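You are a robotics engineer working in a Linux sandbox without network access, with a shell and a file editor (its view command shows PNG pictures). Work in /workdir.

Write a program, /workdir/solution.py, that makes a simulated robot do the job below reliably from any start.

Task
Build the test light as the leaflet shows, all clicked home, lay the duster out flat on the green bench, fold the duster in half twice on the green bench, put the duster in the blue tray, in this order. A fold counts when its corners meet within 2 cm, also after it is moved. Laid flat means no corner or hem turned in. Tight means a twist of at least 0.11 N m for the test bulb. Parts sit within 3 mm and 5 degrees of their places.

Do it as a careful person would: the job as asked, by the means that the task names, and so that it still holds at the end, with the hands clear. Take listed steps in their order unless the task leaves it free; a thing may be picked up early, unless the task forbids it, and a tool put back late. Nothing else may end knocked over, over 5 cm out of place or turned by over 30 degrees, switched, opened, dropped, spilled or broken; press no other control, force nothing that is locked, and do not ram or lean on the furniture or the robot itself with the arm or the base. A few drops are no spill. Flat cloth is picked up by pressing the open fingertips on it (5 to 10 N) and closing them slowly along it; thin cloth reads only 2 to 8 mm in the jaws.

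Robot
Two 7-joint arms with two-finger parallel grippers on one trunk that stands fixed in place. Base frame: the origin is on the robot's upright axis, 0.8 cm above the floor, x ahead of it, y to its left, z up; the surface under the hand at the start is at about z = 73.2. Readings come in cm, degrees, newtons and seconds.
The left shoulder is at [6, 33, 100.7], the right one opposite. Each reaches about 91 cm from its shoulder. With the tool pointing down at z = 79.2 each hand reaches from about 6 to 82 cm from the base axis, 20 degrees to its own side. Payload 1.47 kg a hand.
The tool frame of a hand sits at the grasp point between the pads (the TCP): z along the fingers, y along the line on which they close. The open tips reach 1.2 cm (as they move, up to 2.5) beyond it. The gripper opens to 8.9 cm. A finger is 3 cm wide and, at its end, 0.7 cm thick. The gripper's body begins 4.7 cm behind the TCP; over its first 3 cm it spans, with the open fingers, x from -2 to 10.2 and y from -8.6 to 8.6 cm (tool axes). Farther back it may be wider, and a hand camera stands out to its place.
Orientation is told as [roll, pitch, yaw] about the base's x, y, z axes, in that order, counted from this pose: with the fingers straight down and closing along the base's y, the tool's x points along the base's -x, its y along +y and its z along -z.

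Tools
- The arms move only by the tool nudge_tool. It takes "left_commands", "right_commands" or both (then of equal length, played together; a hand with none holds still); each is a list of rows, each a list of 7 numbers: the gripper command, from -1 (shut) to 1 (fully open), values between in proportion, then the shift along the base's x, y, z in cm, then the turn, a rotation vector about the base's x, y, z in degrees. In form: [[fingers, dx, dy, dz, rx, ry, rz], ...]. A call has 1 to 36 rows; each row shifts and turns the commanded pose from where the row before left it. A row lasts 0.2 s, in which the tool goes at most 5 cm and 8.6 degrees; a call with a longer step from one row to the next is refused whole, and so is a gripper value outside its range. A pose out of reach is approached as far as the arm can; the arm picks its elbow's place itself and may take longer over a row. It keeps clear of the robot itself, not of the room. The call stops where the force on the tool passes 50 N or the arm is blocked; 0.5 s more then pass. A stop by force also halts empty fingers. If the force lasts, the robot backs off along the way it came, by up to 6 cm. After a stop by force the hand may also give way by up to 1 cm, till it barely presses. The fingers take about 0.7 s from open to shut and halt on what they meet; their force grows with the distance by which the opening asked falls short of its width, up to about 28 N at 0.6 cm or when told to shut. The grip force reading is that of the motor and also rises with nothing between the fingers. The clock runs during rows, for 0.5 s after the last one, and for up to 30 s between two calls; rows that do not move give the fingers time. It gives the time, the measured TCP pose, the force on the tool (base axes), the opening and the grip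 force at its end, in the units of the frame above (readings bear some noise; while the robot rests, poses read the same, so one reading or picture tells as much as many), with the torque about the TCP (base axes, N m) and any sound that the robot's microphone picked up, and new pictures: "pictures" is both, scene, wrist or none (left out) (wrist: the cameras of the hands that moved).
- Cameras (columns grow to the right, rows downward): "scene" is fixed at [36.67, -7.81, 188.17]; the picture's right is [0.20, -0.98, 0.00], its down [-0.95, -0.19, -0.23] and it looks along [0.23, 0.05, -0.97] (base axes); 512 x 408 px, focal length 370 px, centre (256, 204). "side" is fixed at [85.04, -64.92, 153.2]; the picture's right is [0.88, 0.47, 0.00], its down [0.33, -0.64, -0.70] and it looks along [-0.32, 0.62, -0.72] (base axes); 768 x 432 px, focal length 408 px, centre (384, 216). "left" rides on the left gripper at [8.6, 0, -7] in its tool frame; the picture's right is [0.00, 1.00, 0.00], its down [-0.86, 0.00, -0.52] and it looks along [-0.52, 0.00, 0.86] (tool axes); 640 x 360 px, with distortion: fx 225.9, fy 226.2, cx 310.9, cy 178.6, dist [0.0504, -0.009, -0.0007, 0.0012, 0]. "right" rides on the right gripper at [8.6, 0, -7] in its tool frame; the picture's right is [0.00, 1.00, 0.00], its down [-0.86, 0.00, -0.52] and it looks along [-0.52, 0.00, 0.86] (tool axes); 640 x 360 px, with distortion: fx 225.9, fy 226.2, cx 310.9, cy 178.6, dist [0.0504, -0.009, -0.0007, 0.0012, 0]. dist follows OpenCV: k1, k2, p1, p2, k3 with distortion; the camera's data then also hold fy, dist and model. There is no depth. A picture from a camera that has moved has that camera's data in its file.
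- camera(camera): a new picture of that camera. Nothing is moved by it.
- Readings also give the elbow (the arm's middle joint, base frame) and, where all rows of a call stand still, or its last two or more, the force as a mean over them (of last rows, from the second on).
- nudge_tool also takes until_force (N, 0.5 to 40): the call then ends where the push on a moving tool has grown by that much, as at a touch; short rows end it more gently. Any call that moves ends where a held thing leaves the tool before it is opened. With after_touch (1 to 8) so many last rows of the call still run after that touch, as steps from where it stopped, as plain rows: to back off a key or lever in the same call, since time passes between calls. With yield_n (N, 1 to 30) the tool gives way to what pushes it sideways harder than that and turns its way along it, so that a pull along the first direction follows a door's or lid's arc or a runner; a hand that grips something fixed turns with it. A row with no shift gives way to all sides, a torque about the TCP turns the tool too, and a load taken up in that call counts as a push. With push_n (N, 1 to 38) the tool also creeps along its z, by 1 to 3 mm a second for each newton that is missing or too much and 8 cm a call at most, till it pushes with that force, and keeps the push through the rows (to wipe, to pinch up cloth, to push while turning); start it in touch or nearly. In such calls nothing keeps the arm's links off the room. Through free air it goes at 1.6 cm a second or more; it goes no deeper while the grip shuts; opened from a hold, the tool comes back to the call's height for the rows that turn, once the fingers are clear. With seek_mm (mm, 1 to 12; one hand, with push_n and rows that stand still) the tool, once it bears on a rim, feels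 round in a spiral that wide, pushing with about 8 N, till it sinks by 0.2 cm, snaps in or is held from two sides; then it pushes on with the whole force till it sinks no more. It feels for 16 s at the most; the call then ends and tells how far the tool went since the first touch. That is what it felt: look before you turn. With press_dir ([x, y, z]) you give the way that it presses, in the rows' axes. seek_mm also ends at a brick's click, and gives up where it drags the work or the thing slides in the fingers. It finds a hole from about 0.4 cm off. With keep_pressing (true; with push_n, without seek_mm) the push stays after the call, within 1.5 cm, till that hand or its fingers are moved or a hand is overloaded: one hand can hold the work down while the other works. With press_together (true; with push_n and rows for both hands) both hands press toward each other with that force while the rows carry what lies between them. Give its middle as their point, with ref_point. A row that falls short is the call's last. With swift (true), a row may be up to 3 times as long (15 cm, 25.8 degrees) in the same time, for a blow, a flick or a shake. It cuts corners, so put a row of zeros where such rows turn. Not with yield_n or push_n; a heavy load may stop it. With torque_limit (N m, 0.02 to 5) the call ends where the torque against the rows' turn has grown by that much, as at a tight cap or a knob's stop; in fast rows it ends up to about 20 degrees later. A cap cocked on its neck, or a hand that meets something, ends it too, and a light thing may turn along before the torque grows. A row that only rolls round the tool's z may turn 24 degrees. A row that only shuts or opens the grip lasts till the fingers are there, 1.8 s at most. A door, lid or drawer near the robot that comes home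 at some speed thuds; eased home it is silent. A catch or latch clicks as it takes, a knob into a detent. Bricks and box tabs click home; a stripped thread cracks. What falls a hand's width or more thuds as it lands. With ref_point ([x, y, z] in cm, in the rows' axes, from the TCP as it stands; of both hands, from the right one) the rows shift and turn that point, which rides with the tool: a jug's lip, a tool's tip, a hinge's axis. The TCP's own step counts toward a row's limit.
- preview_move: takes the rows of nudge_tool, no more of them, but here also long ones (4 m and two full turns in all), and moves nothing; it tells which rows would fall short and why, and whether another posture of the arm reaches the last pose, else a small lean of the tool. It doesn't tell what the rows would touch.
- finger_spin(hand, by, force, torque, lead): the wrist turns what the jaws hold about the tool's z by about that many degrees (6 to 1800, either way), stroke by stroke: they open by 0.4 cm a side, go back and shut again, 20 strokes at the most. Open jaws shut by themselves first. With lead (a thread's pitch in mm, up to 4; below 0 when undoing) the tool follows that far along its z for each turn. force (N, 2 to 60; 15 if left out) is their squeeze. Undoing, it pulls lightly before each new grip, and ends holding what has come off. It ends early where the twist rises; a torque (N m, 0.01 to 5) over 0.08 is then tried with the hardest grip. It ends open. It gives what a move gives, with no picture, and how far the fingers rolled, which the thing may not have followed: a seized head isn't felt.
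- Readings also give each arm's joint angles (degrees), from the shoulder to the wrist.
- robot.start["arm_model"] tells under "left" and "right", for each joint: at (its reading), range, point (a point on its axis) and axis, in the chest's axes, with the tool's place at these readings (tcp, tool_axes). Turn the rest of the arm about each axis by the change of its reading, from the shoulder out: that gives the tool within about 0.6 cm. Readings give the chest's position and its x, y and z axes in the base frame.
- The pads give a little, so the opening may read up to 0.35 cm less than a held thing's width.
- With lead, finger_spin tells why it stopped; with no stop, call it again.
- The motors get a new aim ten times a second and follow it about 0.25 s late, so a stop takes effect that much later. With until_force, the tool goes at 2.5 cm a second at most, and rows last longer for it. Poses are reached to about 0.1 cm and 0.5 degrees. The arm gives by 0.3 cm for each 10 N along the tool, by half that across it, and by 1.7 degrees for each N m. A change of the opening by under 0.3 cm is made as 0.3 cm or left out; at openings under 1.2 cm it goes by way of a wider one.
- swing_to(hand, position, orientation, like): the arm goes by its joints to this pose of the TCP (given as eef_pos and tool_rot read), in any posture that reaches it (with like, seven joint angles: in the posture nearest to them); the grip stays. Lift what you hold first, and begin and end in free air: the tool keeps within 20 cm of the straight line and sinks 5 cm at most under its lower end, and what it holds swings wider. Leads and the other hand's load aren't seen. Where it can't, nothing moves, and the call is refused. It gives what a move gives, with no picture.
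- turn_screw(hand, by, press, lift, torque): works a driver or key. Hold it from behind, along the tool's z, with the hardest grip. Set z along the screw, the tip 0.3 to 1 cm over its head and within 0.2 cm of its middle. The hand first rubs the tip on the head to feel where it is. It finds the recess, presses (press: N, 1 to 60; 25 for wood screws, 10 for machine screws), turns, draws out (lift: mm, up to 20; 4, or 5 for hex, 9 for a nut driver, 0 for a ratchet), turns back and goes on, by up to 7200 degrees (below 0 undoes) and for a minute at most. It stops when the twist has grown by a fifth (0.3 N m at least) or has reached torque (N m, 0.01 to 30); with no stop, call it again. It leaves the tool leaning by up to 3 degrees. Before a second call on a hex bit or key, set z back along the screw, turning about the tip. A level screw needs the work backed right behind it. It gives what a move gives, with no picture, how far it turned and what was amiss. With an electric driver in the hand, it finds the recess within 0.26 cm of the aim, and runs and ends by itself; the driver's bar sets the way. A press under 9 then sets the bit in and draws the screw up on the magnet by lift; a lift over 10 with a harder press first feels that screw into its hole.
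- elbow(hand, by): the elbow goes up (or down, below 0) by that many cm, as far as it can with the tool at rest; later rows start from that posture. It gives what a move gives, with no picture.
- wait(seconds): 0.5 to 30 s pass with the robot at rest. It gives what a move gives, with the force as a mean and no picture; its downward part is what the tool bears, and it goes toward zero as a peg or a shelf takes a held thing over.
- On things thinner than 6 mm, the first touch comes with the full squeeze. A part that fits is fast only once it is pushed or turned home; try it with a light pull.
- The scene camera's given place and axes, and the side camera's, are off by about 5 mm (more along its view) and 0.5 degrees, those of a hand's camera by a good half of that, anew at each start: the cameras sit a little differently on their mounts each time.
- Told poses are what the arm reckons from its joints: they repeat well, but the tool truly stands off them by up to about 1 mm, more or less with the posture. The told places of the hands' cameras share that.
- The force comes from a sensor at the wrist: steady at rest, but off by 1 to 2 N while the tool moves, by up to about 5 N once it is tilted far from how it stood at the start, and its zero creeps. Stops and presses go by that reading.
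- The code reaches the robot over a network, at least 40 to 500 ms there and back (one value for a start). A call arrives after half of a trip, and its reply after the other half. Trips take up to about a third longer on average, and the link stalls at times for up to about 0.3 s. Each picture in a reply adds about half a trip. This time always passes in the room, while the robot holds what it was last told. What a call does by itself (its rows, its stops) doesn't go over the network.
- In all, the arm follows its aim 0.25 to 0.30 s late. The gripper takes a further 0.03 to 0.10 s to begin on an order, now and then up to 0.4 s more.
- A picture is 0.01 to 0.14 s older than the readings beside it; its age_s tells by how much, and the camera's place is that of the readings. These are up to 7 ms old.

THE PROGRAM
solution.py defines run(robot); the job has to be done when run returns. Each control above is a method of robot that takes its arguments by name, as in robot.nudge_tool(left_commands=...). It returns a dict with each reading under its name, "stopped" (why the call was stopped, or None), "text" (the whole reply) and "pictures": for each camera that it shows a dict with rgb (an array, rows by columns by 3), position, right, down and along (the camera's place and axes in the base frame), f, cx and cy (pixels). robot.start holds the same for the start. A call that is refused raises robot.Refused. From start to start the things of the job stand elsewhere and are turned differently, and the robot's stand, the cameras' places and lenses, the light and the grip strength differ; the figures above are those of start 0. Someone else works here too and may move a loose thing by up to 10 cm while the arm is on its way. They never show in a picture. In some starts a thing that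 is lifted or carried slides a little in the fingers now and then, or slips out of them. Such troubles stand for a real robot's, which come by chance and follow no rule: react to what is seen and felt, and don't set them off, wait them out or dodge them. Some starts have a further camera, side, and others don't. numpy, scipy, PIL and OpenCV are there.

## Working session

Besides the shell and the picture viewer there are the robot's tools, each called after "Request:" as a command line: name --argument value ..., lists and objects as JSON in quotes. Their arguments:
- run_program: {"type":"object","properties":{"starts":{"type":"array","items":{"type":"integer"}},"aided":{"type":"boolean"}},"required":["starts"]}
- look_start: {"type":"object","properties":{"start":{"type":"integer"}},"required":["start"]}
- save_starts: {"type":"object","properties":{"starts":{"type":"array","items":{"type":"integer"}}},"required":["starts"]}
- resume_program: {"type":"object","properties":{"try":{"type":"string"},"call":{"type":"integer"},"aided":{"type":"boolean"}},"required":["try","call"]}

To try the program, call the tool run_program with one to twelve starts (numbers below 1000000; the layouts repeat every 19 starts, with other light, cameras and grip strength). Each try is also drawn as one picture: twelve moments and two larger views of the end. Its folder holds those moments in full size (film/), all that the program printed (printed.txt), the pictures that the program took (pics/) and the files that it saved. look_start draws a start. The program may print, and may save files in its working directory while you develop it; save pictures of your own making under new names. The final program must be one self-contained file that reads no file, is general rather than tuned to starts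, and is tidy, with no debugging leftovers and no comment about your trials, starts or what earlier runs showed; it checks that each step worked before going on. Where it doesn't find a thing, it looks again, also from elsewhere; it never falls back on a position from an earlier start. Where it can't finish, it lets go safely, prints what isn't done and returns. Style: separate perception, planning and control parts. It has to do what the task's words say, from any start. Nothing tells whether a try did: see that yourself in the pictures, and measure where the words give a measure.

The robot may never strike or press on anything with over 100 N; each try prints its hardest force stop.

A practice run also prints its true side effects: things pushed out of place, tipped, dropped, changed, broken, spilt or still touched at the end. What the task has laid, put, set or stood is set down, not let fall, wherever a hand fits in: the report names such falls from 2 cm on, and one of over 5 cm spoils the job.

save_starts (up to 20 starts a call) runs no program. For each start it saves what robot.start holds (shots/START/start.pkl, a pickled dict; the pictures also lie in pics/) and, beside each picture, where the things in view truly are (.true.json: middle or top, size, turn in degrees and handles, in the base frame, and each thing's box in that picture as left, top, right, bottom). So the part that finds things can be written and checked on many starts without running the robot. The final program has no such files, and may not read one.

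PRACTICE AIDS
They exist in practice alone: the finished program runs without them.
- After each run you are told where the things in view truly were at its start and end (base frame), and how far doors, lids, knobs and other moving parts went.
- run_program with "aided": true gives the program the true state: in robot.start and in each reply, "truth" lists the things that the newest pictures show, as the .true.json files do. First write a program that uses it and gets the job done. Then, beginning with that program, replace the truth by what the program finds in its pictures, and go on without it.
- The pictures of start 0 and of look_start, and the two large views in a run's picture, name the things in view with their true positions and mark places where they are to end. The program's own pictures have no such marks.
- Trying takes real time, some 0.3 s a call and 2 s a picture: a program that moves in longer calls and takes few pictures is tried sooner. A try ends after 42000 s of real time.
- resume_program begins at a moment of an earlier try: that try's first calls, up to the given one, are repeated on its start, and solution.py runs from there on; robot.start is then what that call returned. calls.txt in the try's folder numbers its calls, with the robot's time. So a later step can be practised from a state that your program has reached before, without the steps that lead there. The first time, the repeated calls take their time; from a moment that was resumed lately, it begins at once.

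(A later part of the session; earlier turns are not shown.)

View /workdir/view/a.png

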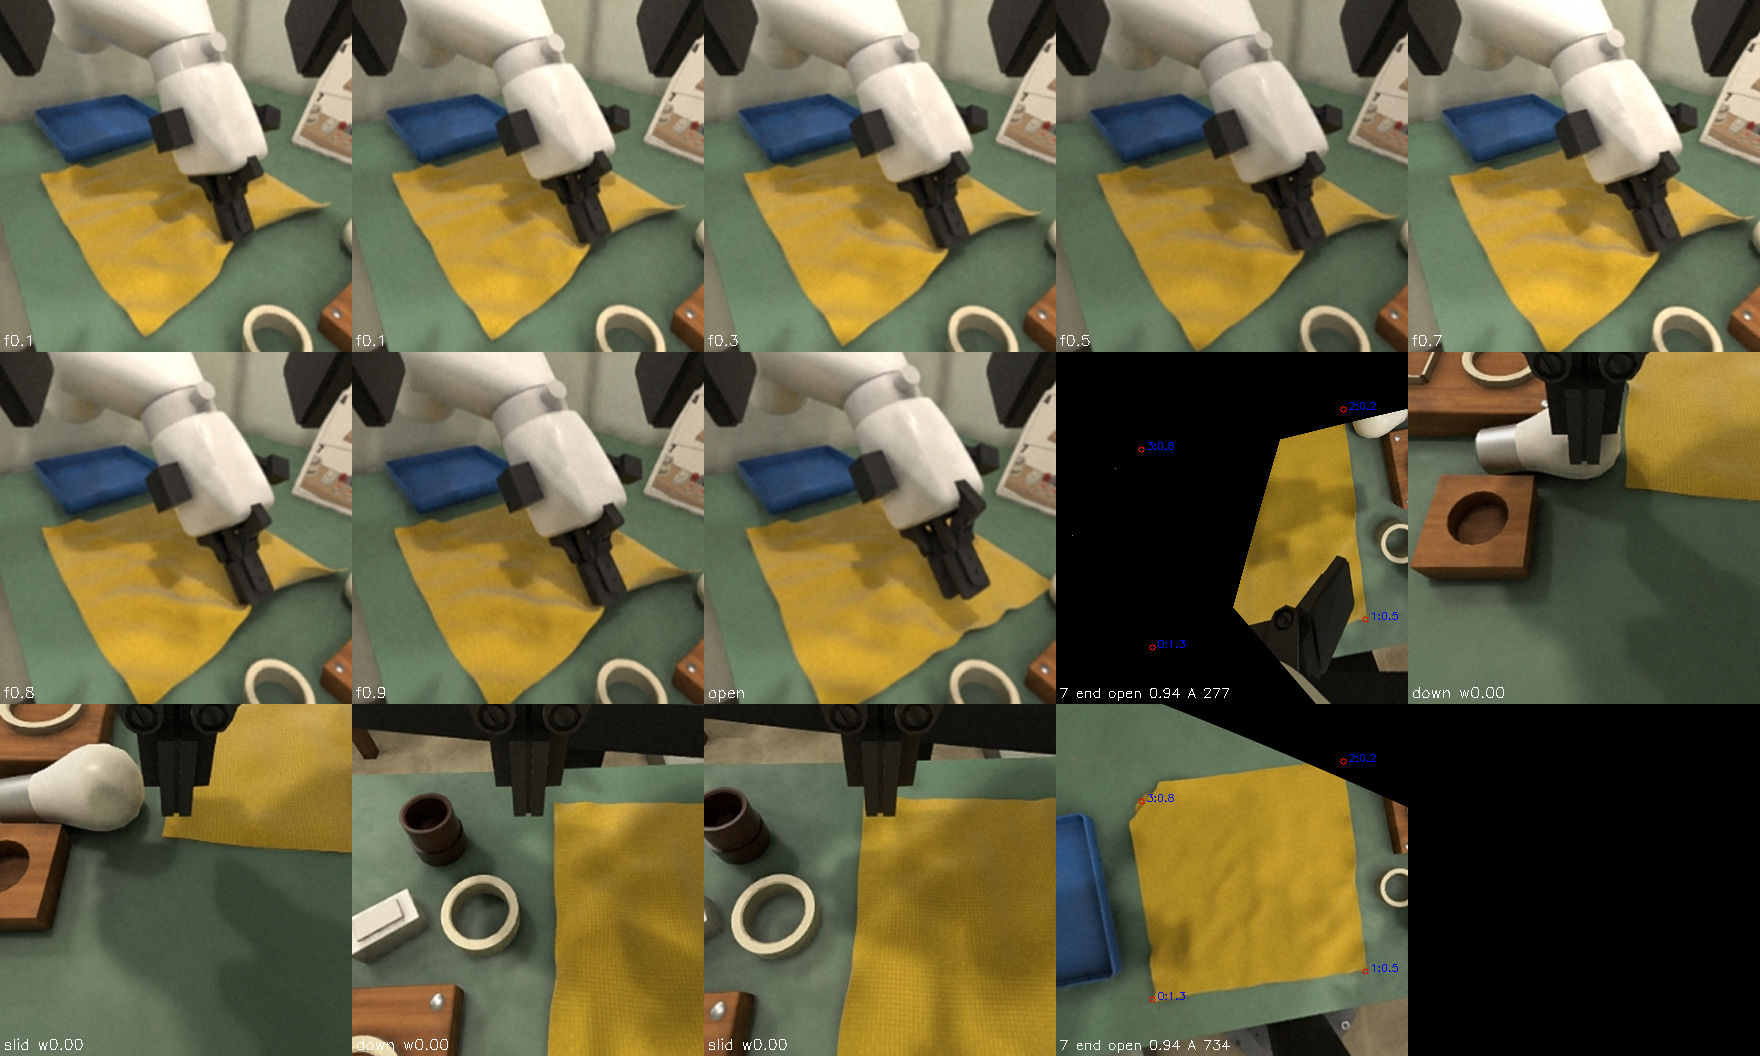

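```bash
cd /workdir && ls -la . dev runs && cat dev/base0.py dev/kin0.py dev/cl0.py dev/mont.py dev/tops.py
```

```text
.:
total 48
drwxr-xr-x  8 agent agent  4096 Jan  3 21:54 .
drwxr-xr-x 22 root  root   4096 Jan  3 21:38 ..
drwxr-xr-x  2 agent agent  4096 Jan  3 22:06 dev
drwxr-xr-x  2 agent agent  4096 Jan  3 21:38 pics
drwxr-xr-x 18 agent agent  4096 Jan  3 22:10 runs
drwxr-xr-x 29 agent agent  4096 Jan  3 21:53 shots
-rw-r--r--  1 agent agent 10846 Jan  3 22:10 solution.py
drwxr-xr-x  3 agent agent  4096 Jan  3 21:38 start0
drwxr-xr-x  2 agent agent  4096 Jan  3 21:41 view

dev:
total 32
drwxr-xr-x 2 agent agent 4096 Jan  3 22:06 .
drwxr-xr-x 8 agent agent 4096 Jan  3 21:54 ..
-rw-r--r-- 1 agent agent 1378 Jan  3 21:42 base0.py
-rw-r--r-- 1 agent agent 7170 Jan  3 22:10 cl0.py
-rw-r--r-- 1 agent agent 1345 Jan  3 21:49 kin0.py
-rw-r--r-- 1 agent agent  796 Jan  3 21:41 mont.py
-rw-r--r-- 1 agent agent  553 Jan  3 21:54 tops.py

runs:
total 72
drwxr-xr-x 18 agent agent 4096 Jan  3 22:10 .
drwxr-xr-x  8 agent agent 4096 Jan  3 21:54 ..
drwxr-xr-x  4 agent agent 4096 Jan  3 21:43 002_start0
drwxr-xr-x  4 agent agent 4096 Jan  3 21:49 003_start0
drwxr-xr-x  4 agent agent 4096 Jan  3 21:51 004_start0
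drwxr-xr-x  4 agent agent 4096 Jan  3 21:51 004_start17
drwxr-xr-x  4 agent agent 4096 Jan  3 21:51 004_start3
drwxr-xr-x  4 agent agent 4096 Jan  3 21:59 006_start1
drwxr-xr-x  4 agent agent 4096 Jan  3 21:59 006_start10
drwxr-xr-x  4 agent agent 4096 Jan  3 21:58 006_start11
drwxr-xr-x  4 agent agent 4096 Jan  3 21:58 006_start14
drwxr-xr-x  4 agent agent 4096 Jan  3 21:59 006_start17
drwxr-xr-x  4 agent agent 4096 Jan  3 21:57 006_start4
drwxr-xr-x  4 agent agent 4096 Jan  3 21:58 006_start7
drwxr-xr-x  4 agent agent 4096 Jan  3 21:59 006_start9
drwxr-xr-x  4 agent agent 4096 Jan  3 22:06 007_start7
drwxr-xr-x  4 agent agent 4096 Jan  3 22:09 008_start7
drwxr-xr-x  4 agent agent 4096 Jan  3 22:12 009_start7
import numpy as np, cv2, time, pickle, os
from scipy.spatial.transform import Rotation as Rot
R0=np.diag([-1.,1,-1])
def rpy2R(r): return Rot.from_euler('xyz',r,degrees=True).as_matrix()@R0
def R2rpy(R): return Rot.from_matrix(R@R0).as_euler('xyz',degrees=True)
def rv(v): return Rot.from_rotvec(np.asarray(v,float),degrees=True).as_matrix()
class B:
    def __init__(s,robot):
        s.r=robot; s.s=robot.start; s.g={'left':1,'right':1}
    def pose(s,h): return np.array(s.s[h+'_eef_pos']),rpy2R(s.s[h+'_tool_rot'])
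    def go(s,h,p=None,R=None,g=None,step=4.5,**kw):
        p0,Ra=s.pose(h)
        p=p0 if p is None else np.array(p,float); R=Ra if R is None else R
        if g is not None: s.g[h]=g
        w=Rot.from_matrix(R@Ra.T).as_rotvec(degrees=True)
        n=int(max(1,np.ceil(np.linalg.norm(p-p0)/step),np.ceil(np.linalg.norm(w)/8)))
        rows=[[s.g[h],*((p-p0)/n),*(w/n)]]*n
        rows=[[float(x) for x in r] for r in rows]
        while rows:
            k=dict(kw)
            if len(rows)>36: k.pop('pictures',None)
            s.s=s.r.nudge_tool(**{h+'_commands':rows[:36]},**k); rows=rows[36:]
            if s.s['stopped']: print('STOP',s.s['stopped']); break
        return s.s
    def look(s,h,target,dist,R):
        cam=R@np.array([8.6,0,-7]); al=R@np.array([-.5176,0,.8557])
        return s.go(h,np.array(target)-al*dist-cam,R,pictures='wrist')
def axis_angle(a,t):
    x,y,z=a; c,s=np.cos(t),np.sin(t); C=1-c
    return np.array([[c+x*x*C,x*y*C-z*s,x*z*C+y*s],[y*x*C+z*s,c+y*y*C,y*z*C-x*s],[z*x*C-y*s,z*y*C+x*s,c+z*z*C]])
class Kin:
    def __init__(s,start,h):
        m=start['arm_model'][h]; c=np.array(start['chest position'])
        s.at=np.array(m['at']); s.lo,s.hi=np.array(m['range']).T
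        s.pt=np.array(m['point'])+c; s.ax=np.array(m['axis']); s.ax/=np.linalg.norm(s.ax,axis=1)[:,None]
        s.tcp=np.array(m['tcp'])+c; s.R=np.array(m['tool_axes']).T
    def fk(s,q):
        R=np.eye(3); t=np.zeros(3); P=np.zeros((7,3)); A=np.zeros((7,3))
        for i,d in enumerate(np.radians(q-s.at)):
            P[i]=R@s.pt[i]+t; A[i]=R@s.ax[i]
            R=R@axis_angle(s.ax[i],d); t=P[i]-R@s.pt[i]
        return R@s.tcp+t,R@s.R,P,A
    def ik(s,p,R,q,pref=None,it=100):
        q=np.array(q,float)
        for k in range(it):
            p1,R1,P,A=s.fk(q)
            e=np.r_[(p-p1)/30,Rot.from_matrix(R@R1.T).as_rotvec()]
            J=np.vstack([np.cross(A,p1-P).T/30,A.T])
            Ji=J.T@np.linalg.inv(J@J.T+1e-3*np.eye(6))
            dq=Ji@e
            if pref is not None and k<it-20: dq+=(np.eye(7)-Ji@J)@np.radians(pref(q))*0.3
            dq*=min(1,0.3/(np.abs(dq).max()+1e-9))
            q=np.clip(q+np.degrees(dq),s.lo,s.hi)
        return q,np.linalg.norm(e)
np.set_printoptions(precision=1,suppress=True,linewidth=170)
T0=time.time()
LOG=open('log.txt','w')
def log(*a): print('%4.0f'%(time.time()-T0),*a,file=LOG,flush=True)
def unit(v): return np.asarray(v,float)/np.linalg.norm(v)
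def proj(c,P):
    d=P-c['position']; z=np.maximum(d@c['along'],1e-3); x=d@c['right']/z; y=d@c['down']/z
    if 'dist' in c:
        k1,k2,p1,p2,k3=c['dist']; r=np.minimum(x*x+y*y,4); f=1+k1*r+k2*r*r
        x,y=x*f+2*p1*x*y+p2*(r+2*x*x),y*f+p1*(r+2*y*y)+2*p2*x*y
    return np.stack([c['cx']+c['f']*x,c['cy']+c.get('fy',c['f'])*y],-1)
SG={'left':1,'right':-1}
def ori(az,tilt=(0,0)):
    """az: direction of the camera side (tool x); tilt: horizontal vector (deg) toward which the fingers point."""
    return rv([tilt[1],-tilt[0],0])@rv([0,0,az+180])@R0
def unori(R):
    z=R[:,2]; a=np.degrees(np.arccos(np.clip(-z[2],-1,1))); t=z[:2]/max(1e-9,np.hypot(*z[:2]))*a
    x=rv([-t[1],t[0],0])@R[:,0]
    return np.degrees(np.arctan2(x[1],x[0])),t
def wrap(a): return (a+180)%360-180
def ang(v): return np.degrees(np.arctan2(v[1],v[0]))
def dirv(a): return np.array([np.cos(np.radians(a)),np.sin(np.radians(a))])
def out_az(h,p): return ang(np.array(p[:2])-[6,33*SG[h]])
def tipz(w): return np.interp(w,[0,.3,2.2,4.39,6.68,8.88],[2.45,2.5,2.54,2.37,1.96,1.22])
def gcmd(w): return float(np.clip(w/4.44-1,-1,1))
class C:
    def __init__(s,robot):
        s.r=robot; s.s=robot.start
        if 'left_eef_pos' not in s.s: s.s=robot.wait(seconds=0.5)
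        s.g={h:(-1 if s.s[h+'_gripper_width']<1 else gcmd(s.s[h+'_gripper_width'])) for h in SG}; s.n=0
        s.id=int(os.getcwd().split('start')[-1].split('_')[0])
        import json,glob
        s.T={t['name']:t for f in glob.glob(f'/workdir/shots/{s.id}/pics/*.true.json') for t in json.load(open(f))['things'] if not(t['name']=='blue tray' and 'top' not in t)}
        b=s.T['green bench']; s.z=b['top'][2]; s.u=dirv(b['yaw']+90); s.v=dirv(b['yaw']+180); s.o=np.array(b['top'][:2])
        s.upd(s.s)
    def upd(s,r):
        for t in r.get('truth') or []:
            if t['name']=='duster': s.T['duster']=t
    def corners(s): return np.array(s.T['duster']['own_corners'])
    def pose(s,h): return np.array(s.s[h+'_eef_pos']),rpy2R(s.s[h+'_tool_rot'])
    def path(s,wps,step=4.5,**kw):
        """wps: list of dict hand->(p,R[,w])"""
        hs=list(wps[0]); rows={h:[] for h in hs}; cur={h:s.pose(h) for h in hs}
        for wp in wps:
            seg={}; n=1
            for h in hs:
                p0,Ra=cur[h]; t=wp[h]; p=p0 if t[0] is None else np.array(t[0],float); R=Ra if t[1] is None else t[1]
                if len(t)>2 and t[2] is not None: s.g[h]=gcmd(t[2])
                a0,t0=unori(Ra); a1,t1=unori(R); o0=out_az(h,p0); o1=out_az(h,p)
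                a0=o0+wrap(a0-o0); a1=o1+wrap(a1-o1); seg[h]=(p0,p,a0,a1,t0,t1)
                n=max(n,np.linalg.norm(p-p0)/step,(abs(a1-a0)+np.linalg.norm(t1-t0))/(20 if kw.get('swift') else 8.4))
            n=int(np.ceil(n))
            for h in hs:
                p0,p,a0,a1,t0,t1=seg[h]; Rp=cur[h][1]
                for i in range(1,n+1):
                    R=ori(a0+(a1-a0)*i/n,t0+(t1-t0)*i/n)
                    rows[h].append([float(x) for x in (s.g[h],*((p-p0)/n),*Rot.from_matrix(R@Rp.T).as_rotvec(degrees=True))]); Rp=R
                cur[h]=(p,Rp)
        N=len(rows[hs[0]])
        for i in range(0,N,36):
            k=dict(kw)
            if i+36<N: k.pop('pictures',None)
            s.s=s.r.nudge_tool(**{h+'_commands':rows[h][i:i+36] for h in hs},**k); s.upd(s.s)
            if s.s['stopped']:
                if 'until_force' not in kw: log('STOP',s.s['stopped'])
                break
        return s.s
    def go(s,h,p=None,R=None,w=None,**kw): return s.path([{h:(p,R,w)}],**kw)
    def home(s):
        d=pickle.load(open('/workdir/shots/0/start.pkl','rb'))
        for h,p in (('right',[42,-30,104]),('left',[45,22,104])):
            R=ori(-40*SG[h]*-1); q,e=Kin(d,h).ik(np.array(p,float),R,[10,0,0,110,0,70,-30])
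            s.s=s.r.swing_to(hand=h,position=p,orientation=list(R2rpy(R)),like=list(q))
    def survey(s,c,tag=''):
        a=out_az('left',c); R=ori(a,dirv(a)*17); cam=np.r_[c,s.z+40]
        s.go('left',cam-R@[8.56,0,-7],R,8.88,pictures='wrist',step=4.9)
        pic=s.s['pictures']['left']; k=8
        X,Y=np.meshgrid(c[0]+22-np.arange(44*k)/k,c[1]+22-np.arange(44*k)/k,indexing='ij')
        uv=proj(pic,np.stack([X,Y,X*0+s.z+.2],-1)).astype(np.float32)
        im=cv2.remap(pic['rgb'][...,::-1].copy(),uv[...,0],uv[...,1],cv2.INTER_CUBIC)
        hsv=cv2.cvtColor(im,cv2.COLOR_BGR2HSV); m=(hsv[...,0]>17)&(hsv[...,0]<33)&(hsv[...,1]>110)
        s.pts=np.stack([X[m],Y[m]],-1); s.mask=m; s.XY=np.stack([X,Y],-1)
        for i,p in enumerate(s.corners()):
            o=(int((c[1]+22-p[1])*k),int((c[0]+22-p[0])*k))
            cv2.circle(im,o,3,(0,0,255),1); cv2.putText(im,'%d:%.1f'%(i,p[2]-s.z),(o[0]+5,o[1]),0,0.35,(255,0,0),1)
        cv2.putText(im,'%s %s open %.2f A %d'%(s.id,tag,s.T['duster']['lies_open'],m.sum()/k/k),(3,345),0,0.45,(255,255,255),1)
        cv2.imwrite('top%02d.png'%s.n,im); s.n+=1
        log('survey',tag,s.s['clock'],s.T['duster']['lies_open'],s.T['duster']['top_z'],s.T['duster']['own_corners'])
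    def az_for(s,h,p,closing):
        a=ang(closing)+90; o=out_az(h,p)
        return a if abs(wrap(a-o))<90 else a+180
    def pinch(s,h,p,R,w=3.5,hover=9):
        s.path([{h:([*p,s.z+hover+3],R,w)},{h:([*p,s.z+hover-2],R)}],step=4.9)
        s.go(h,[*p,s.z+tipz(w)+0.5],R,step=3)
        rows=[[gcmd(x),0,0,0,0,0,0] for x in [w,w]+list(np.linspace(w,0,6))]; s.g[h]=-1
        s.s=s.r.nudge_tool(**{h+'_commands':rows},push_n=6)
        log('pinch',s.s['clock'],s.s[h+'_gripper_width'],s.pose(h)[0]-[*p,s.z],s.s[h+'_wrist_force'],s.s['stopped'])
        return s.s[h+'_gripper_width']
    def spread(s,h,w0,w1,n=5,push=6,**kw):
        rows=[[gcmd(x),0,0,0,0,0,0] for x in [w0]*3+list(np.linspace(w0,w1,n))]; s.g[h]=gcmd(w1)
        s.s=s.r.nudge_tool(**{h+'_commands':rows},push_n=push,**kw); s.upd(s.s)
        log('spread',s.s[h+'_gripper_width'],s.pose(h)[0][2]-s.z,s.s[h+'_wrist_force'],s.s['stopped'])
    def snap(s,h,tag=''):
        r=s.r.camera(camera=h); s.upd(r); im=r['pictures'][h]['rgb'][::-1,::-1,::-1][70:350,189:469]
        im=cv2.resize(im,(352,352),interpolation=cv2.INTER_CUBIC)
        cv2.putText(im,'%s w%.2f'%(tag,s.s[h+'_gripper_width']),(3,345),0,0.5,(255,255,255),1)
        cv2.imwrite('top%02d.png'%s.n,im); s.n+=1; log('snap',tag,s.T['duster']['lies_open'],s.T['duster']['own_corners'])
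    def side(s,ctr,tag=''):
        r=s.r.camera(camera='right'); s.upd(r); p=r['pictures']['right']; u,v=proj(p,np.r_[ctr,s.z+3]); im=cv2.getRectSubPix(p['rgb'][...,::-1].copy(),(260,260),(float(u),float(v)))[::-1,::-1]
        im=cv2.resize(im,(352,352),interpolation=cv2.INTER_CUBIC)
        cv2.putText(im,tag,(3,345),0,0.5,(255,255,255),1)
        cv2.imwrite('top%02d.png'%s.n,im); s.n+=1; log('side',tag,s.T['duster']['own_corners'])
    def watch(s,ctr):
        d=unit(ctr-[25,-20]); R=ori(ang(-d),d*35); s.go('right',np.r_[ctr-d*33,s.z+24]-R@[8.56,0,-7],R)
    def tip(s,p,z,R,w=0.2): return np.r_[p,s.z+z]-R[:,2]*tipz(w)
import cv2, numpy as np, sys
def mont(ims, cols, scale=1.0, labels=None):
    h=max(i.shape[0] for i in ims); w=max(i.shape[1] for i in ims)
    rows=(len(ims)+cols-1)//cols
    out=np.zeros((rows*h,cols*w,3),np.uint8)
    for k,i in enumerate(ims):
        if i.ndim==2: i=cv2.cvtColor(i,cv2.COLOR_GRAY2BGR)
        r,c=divmod(k,cols); out[r*h:r*h+i.shape[0],c*w:c*w+i.shape[1]]=i
        if labels: cv2.putText(out,str(labels[k]),(c*w+4,r*h+16),0,0.55,(0,0,255),2)
    if scale!=1: out=cv2.resize(out,None,fx=scale,fy=scale,interpolation=cv2.INTER_CUBIC if scale>1 else cv2.INTER_AREA)
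    return out
if __name__=='__main__':
    out=sys.argv[1]; cols=int(sys.argv[2]); sc=float(sys.argv[3]); fs=sys.argv[4:]
    cv2.imwrite(out,mont([cv2.imread(f) for f in fs],cols,sc,[f[-28:] for f in fs]))
import sys,glob,cv2,numpy as np
sys.path.insert(0,'/workdir/dev')
from mont import mont
run=sys.argv[1]; sc=float(sys.argv[2]); ids=sys.argv[3:]
ds=sorted(glob.glob(f'/workdir/runs/{run}_start*'),key=lambda d:int(d.split('start')[-1].split('_')[0]))
if ids: ds=[d for d in ds if d.split('start')[-1] in ids]
rows=[[cv2.imread(f) for f in sorted(glob.glob(d+'/top*.png'))] for d in ds]
n=min(max(map(len,rows)),int(1950/sc/352)); ims=[]
for r in rows: ims+=r+[np.zeros((352,352,3),np.uint8)]*(-len(r)%n)
cv2.imwrite('/workdir/view/a.png',mont(ims,n,sc))
```

View /workdir/start0/pics/000_scene.png

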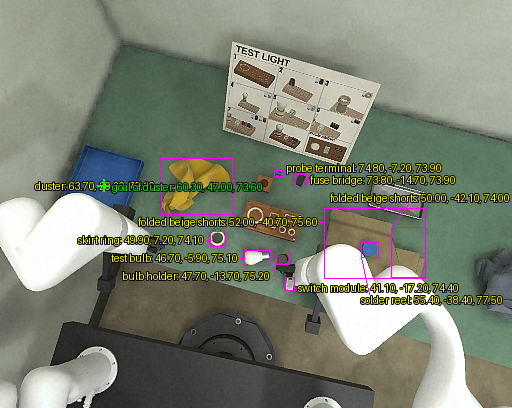

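View /workdir/start0/pics/000_side.png

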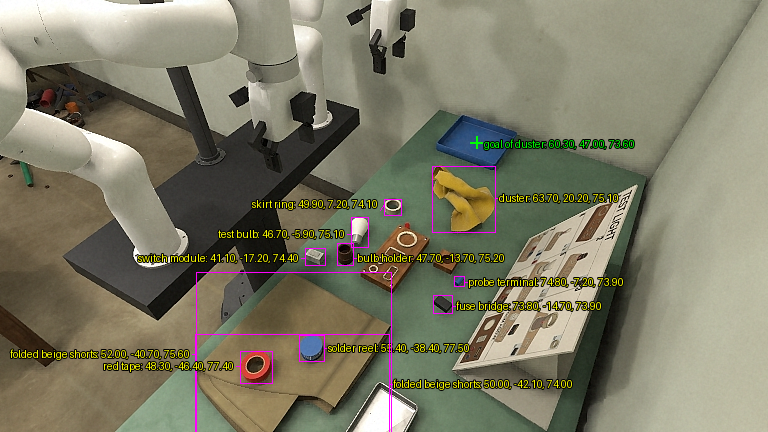

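```bash
cd /workdir && ls runs/002_start0/pics runs/003_start0/pics; cat shots/0/pics/*scene.true.json | python -c "
import json,sys
d=json.load(sys.stdin)
for t in d['things']: print(t)
print([k for k in d])
"; cat runs/002_start0/calls.txt | head -40
```

```text
runs/002_start0/pics:
000_left.json
000_left.png
000_right.json
000_right.png
000_scene.json
000_scene.png
000_side.json
000_side.png
001_right.json
001_right.png
001_scene.json
001_scene.png
002_right.json
002_right.png
003_right.json
003_right.png
004_right.json
004_right.png
005_right.json
005_right.png
006_right.json
006_right.png
008_right.json
008_right.png
010_right.json
010_right.png
011_right.json
011_right.png
013_right.json
013_right.png
014_right.json
014_right.png
015_right.json
015_right.png
016_right.json
016_right.png
018_right.json
018_right.png
019_right.json
019_right.png
020_right.json
020_right.png
022_right.json
022_right.png
023_right.json
023_right.png
024_right.json
024_right.png
025_right.json
025_right.png
027_right.json
027_right.png
028_right.json
028_right.png
029_right.json
029_right.png
031_right.json
031_right.png
032_right.json
032_right.png

runs/003_start0/pics:
000_left.json
000_left.png
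000_right.json
000_right.png
000_scene.json
000_scene.png
000_side.json
000_side.png
028_left.json
028_left.png
031_left.json
031_left.png
033_left.json
033_left.png
035_side.json
035_side.png
036_right.json
036_right.png
038_right.json
038_right.png
040_right.json
040_right.png
043_right.json
043_right.png
050_left.json
050_left.png
050_scene.json
050_scene.png
{'name': 'skirt ring', 'centre': [49.9, 7.2, 74.1], 'size': [4.6, 4.6, 1.8], 'yaw': -20.0, 'tilt': 0, 'foot_top_z': [73.2, 75.0], 'box': [210, 231, 225, 246]}
{'name': 'bulb holder', 'centre': [47.7, -13.7, 75.2], 'size': [3.8, 3.8, 4.0], 'yaw': -111.0, 'tilt': 0, 'foot_top_z': [73.2, 77.2], 'box': [276, 253, 289, 264]}
{'name': 'test bulb', 'centre': [46.7, -5.9, 75.1], 'size': [4.5, 4.5, 7.8], 'yaw': -150.0, 'tilt': 80, 'foot_top_z': [71.3, 79.0], 'box': [244, 250, 270, 265]}
{'name': 'switch module', 'centre': [41.1, -17.2, 74.4], 'size': [2.2, 4.0, 2.3], 'yaw': -87.0, 'tilt': 0, 'foot_top_z': [73.2, 75.5], 'box': [285, 277, 294, 290]}
{'name': 'fuse bridge', 'centre': [73.8, -14.7, 73.9], 'size': [3.6, 1.4, 2.2], 'yaw': 166.0, 'tilt': 90, 'foot_top_z': [73.2, 74.6], 'box': [295, 174, 306, 187]}
{'name': 'pilot neon', 'centre': [56.5, 2.7, 73.9], 'size': [1.4, 1.4, 2.1], 'yaw': -66.0, 'tilt': 90, 'foot_top_z': [73.2, 74.6]}
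{'name': 'probe terminal', 'centre': [74.8, -7.2, 73.9], 'size': [1.4, 1.4, 2.2], 'yaw': -104.0, 'tilt': 90, 'foot_top_z': [73.2, 74.6], 'box': [274, 170, 282, 176]}
{'name': 'duster', 'centre': [63.7, 20.2, 75.1], 'corners': [[74.4, 17.7, 73.3], [69.7, 28.3, 73.3], [54.3, 24.5, 74.2], [67.5, 6.4, 74.4]], 'top_z': 78.9, 'own_corners': [[54.6, 23.7, 73.3], [59.8, 17.1, 73.3], [67.5, 6.4, 74.4], [69.7, 28.3, 73.3]], 'lies_open': 0.32, 'box': [161, 158, 232, 214]}
{'name': 'green bench', 'top': [69.8, -27.5, 73.2], 'size': [171.0, 68.0], 'yaw': -94.0}
{'name': 'blue tray', 'top': [60.3, 47.0, 73.6], 'size': [19.0, 19.0], 'yaw': -94.0}
{'name': 'solder reel', 'centre': [55.4, -38.4, 77.5], 'size': [4.4, 4.4, 2.2], 'yaw': -94.0, 'tilt': 0, 'foot_top_z': [76.4, 78.6], 'box': [361, 242, 378, 257]}
{'name': 'folded beige shorts', 'centre': [52.0, -40.7, 75.6], 'size': [31.7, 27.8, 1.6], 'yaw': -93.0, 'tilt': 0, 'foot_top_z': [74.8, 76.4], 'box': [324, 208, 425, 278]}
{'name': 'folded beige shorts', 'centre': [50.0, -42.1, 74.0], 'size': [31.7, 27.8, 1.6], 'yaw': -96.0, 'tilt': 0, 'foot_top_z': [72.9, 75.0], 'box': [391, 227, 425, 277]}
{'name': 'red tape', 'centre': [48.3, -46.4, 77.4], 'size': [5.4, 5.4, 1.9], 'yaw': -94.0, 'tilt': 0, 'foot_top_z': [76.4, 78.3]}
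['time_s', 'things']
1 1.6 s nudge_tool
2 3.4 s nudge_tool
3 4.3 s nudge_tool
4 5.2 s nudge_tool
5 6.2 s nudge_tool
6 7.2 s nudge_tool
7 8.7 s nudge_tool
8 10.7 s nudge_tool
9 11.9 s nudge_tool
10 13.6 s nudge_tool
11 15.2 s nudge_tool
12 16.5 s nudge_tool
13 18.5 s nudge_tool
14 20.1 s nudge_tool
15 21.8 s nudge_tool
16 23.5 s nudge_tool
17 25.3 s nudge_tool
18 26.2 s nudge_tool
19 28.2 s nudge_tool
20 29.7 s nudge_tool
21 31.2 s nudge_tool
22 32.6 s nudge_tool
23 34.9 s nudge_tool
24 36.3 s nudge_tool
25 38.6 s nudge_tool
26 40.4 s nudge_tool
27 42.3 s nudge_tool
```

View /workdir/start0/pics/000_right.png

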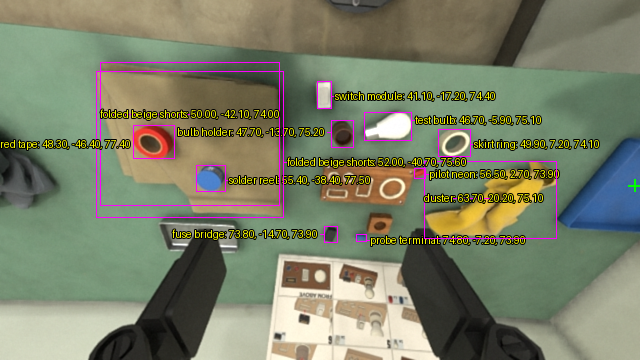

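```bash
cd /workdir && python dev/mont.py view/a.png 3 1 runs/002_start0/pics/{002,003,004,005,006,008,010,011,013,014,015,016}_right.png;  python dev/mont.py view/b.png 3 1 runs/002_start0/pics/{018,019,020,022,023,024,025,027,028,029,031,032}_right.png
```

```text
(no output)
```

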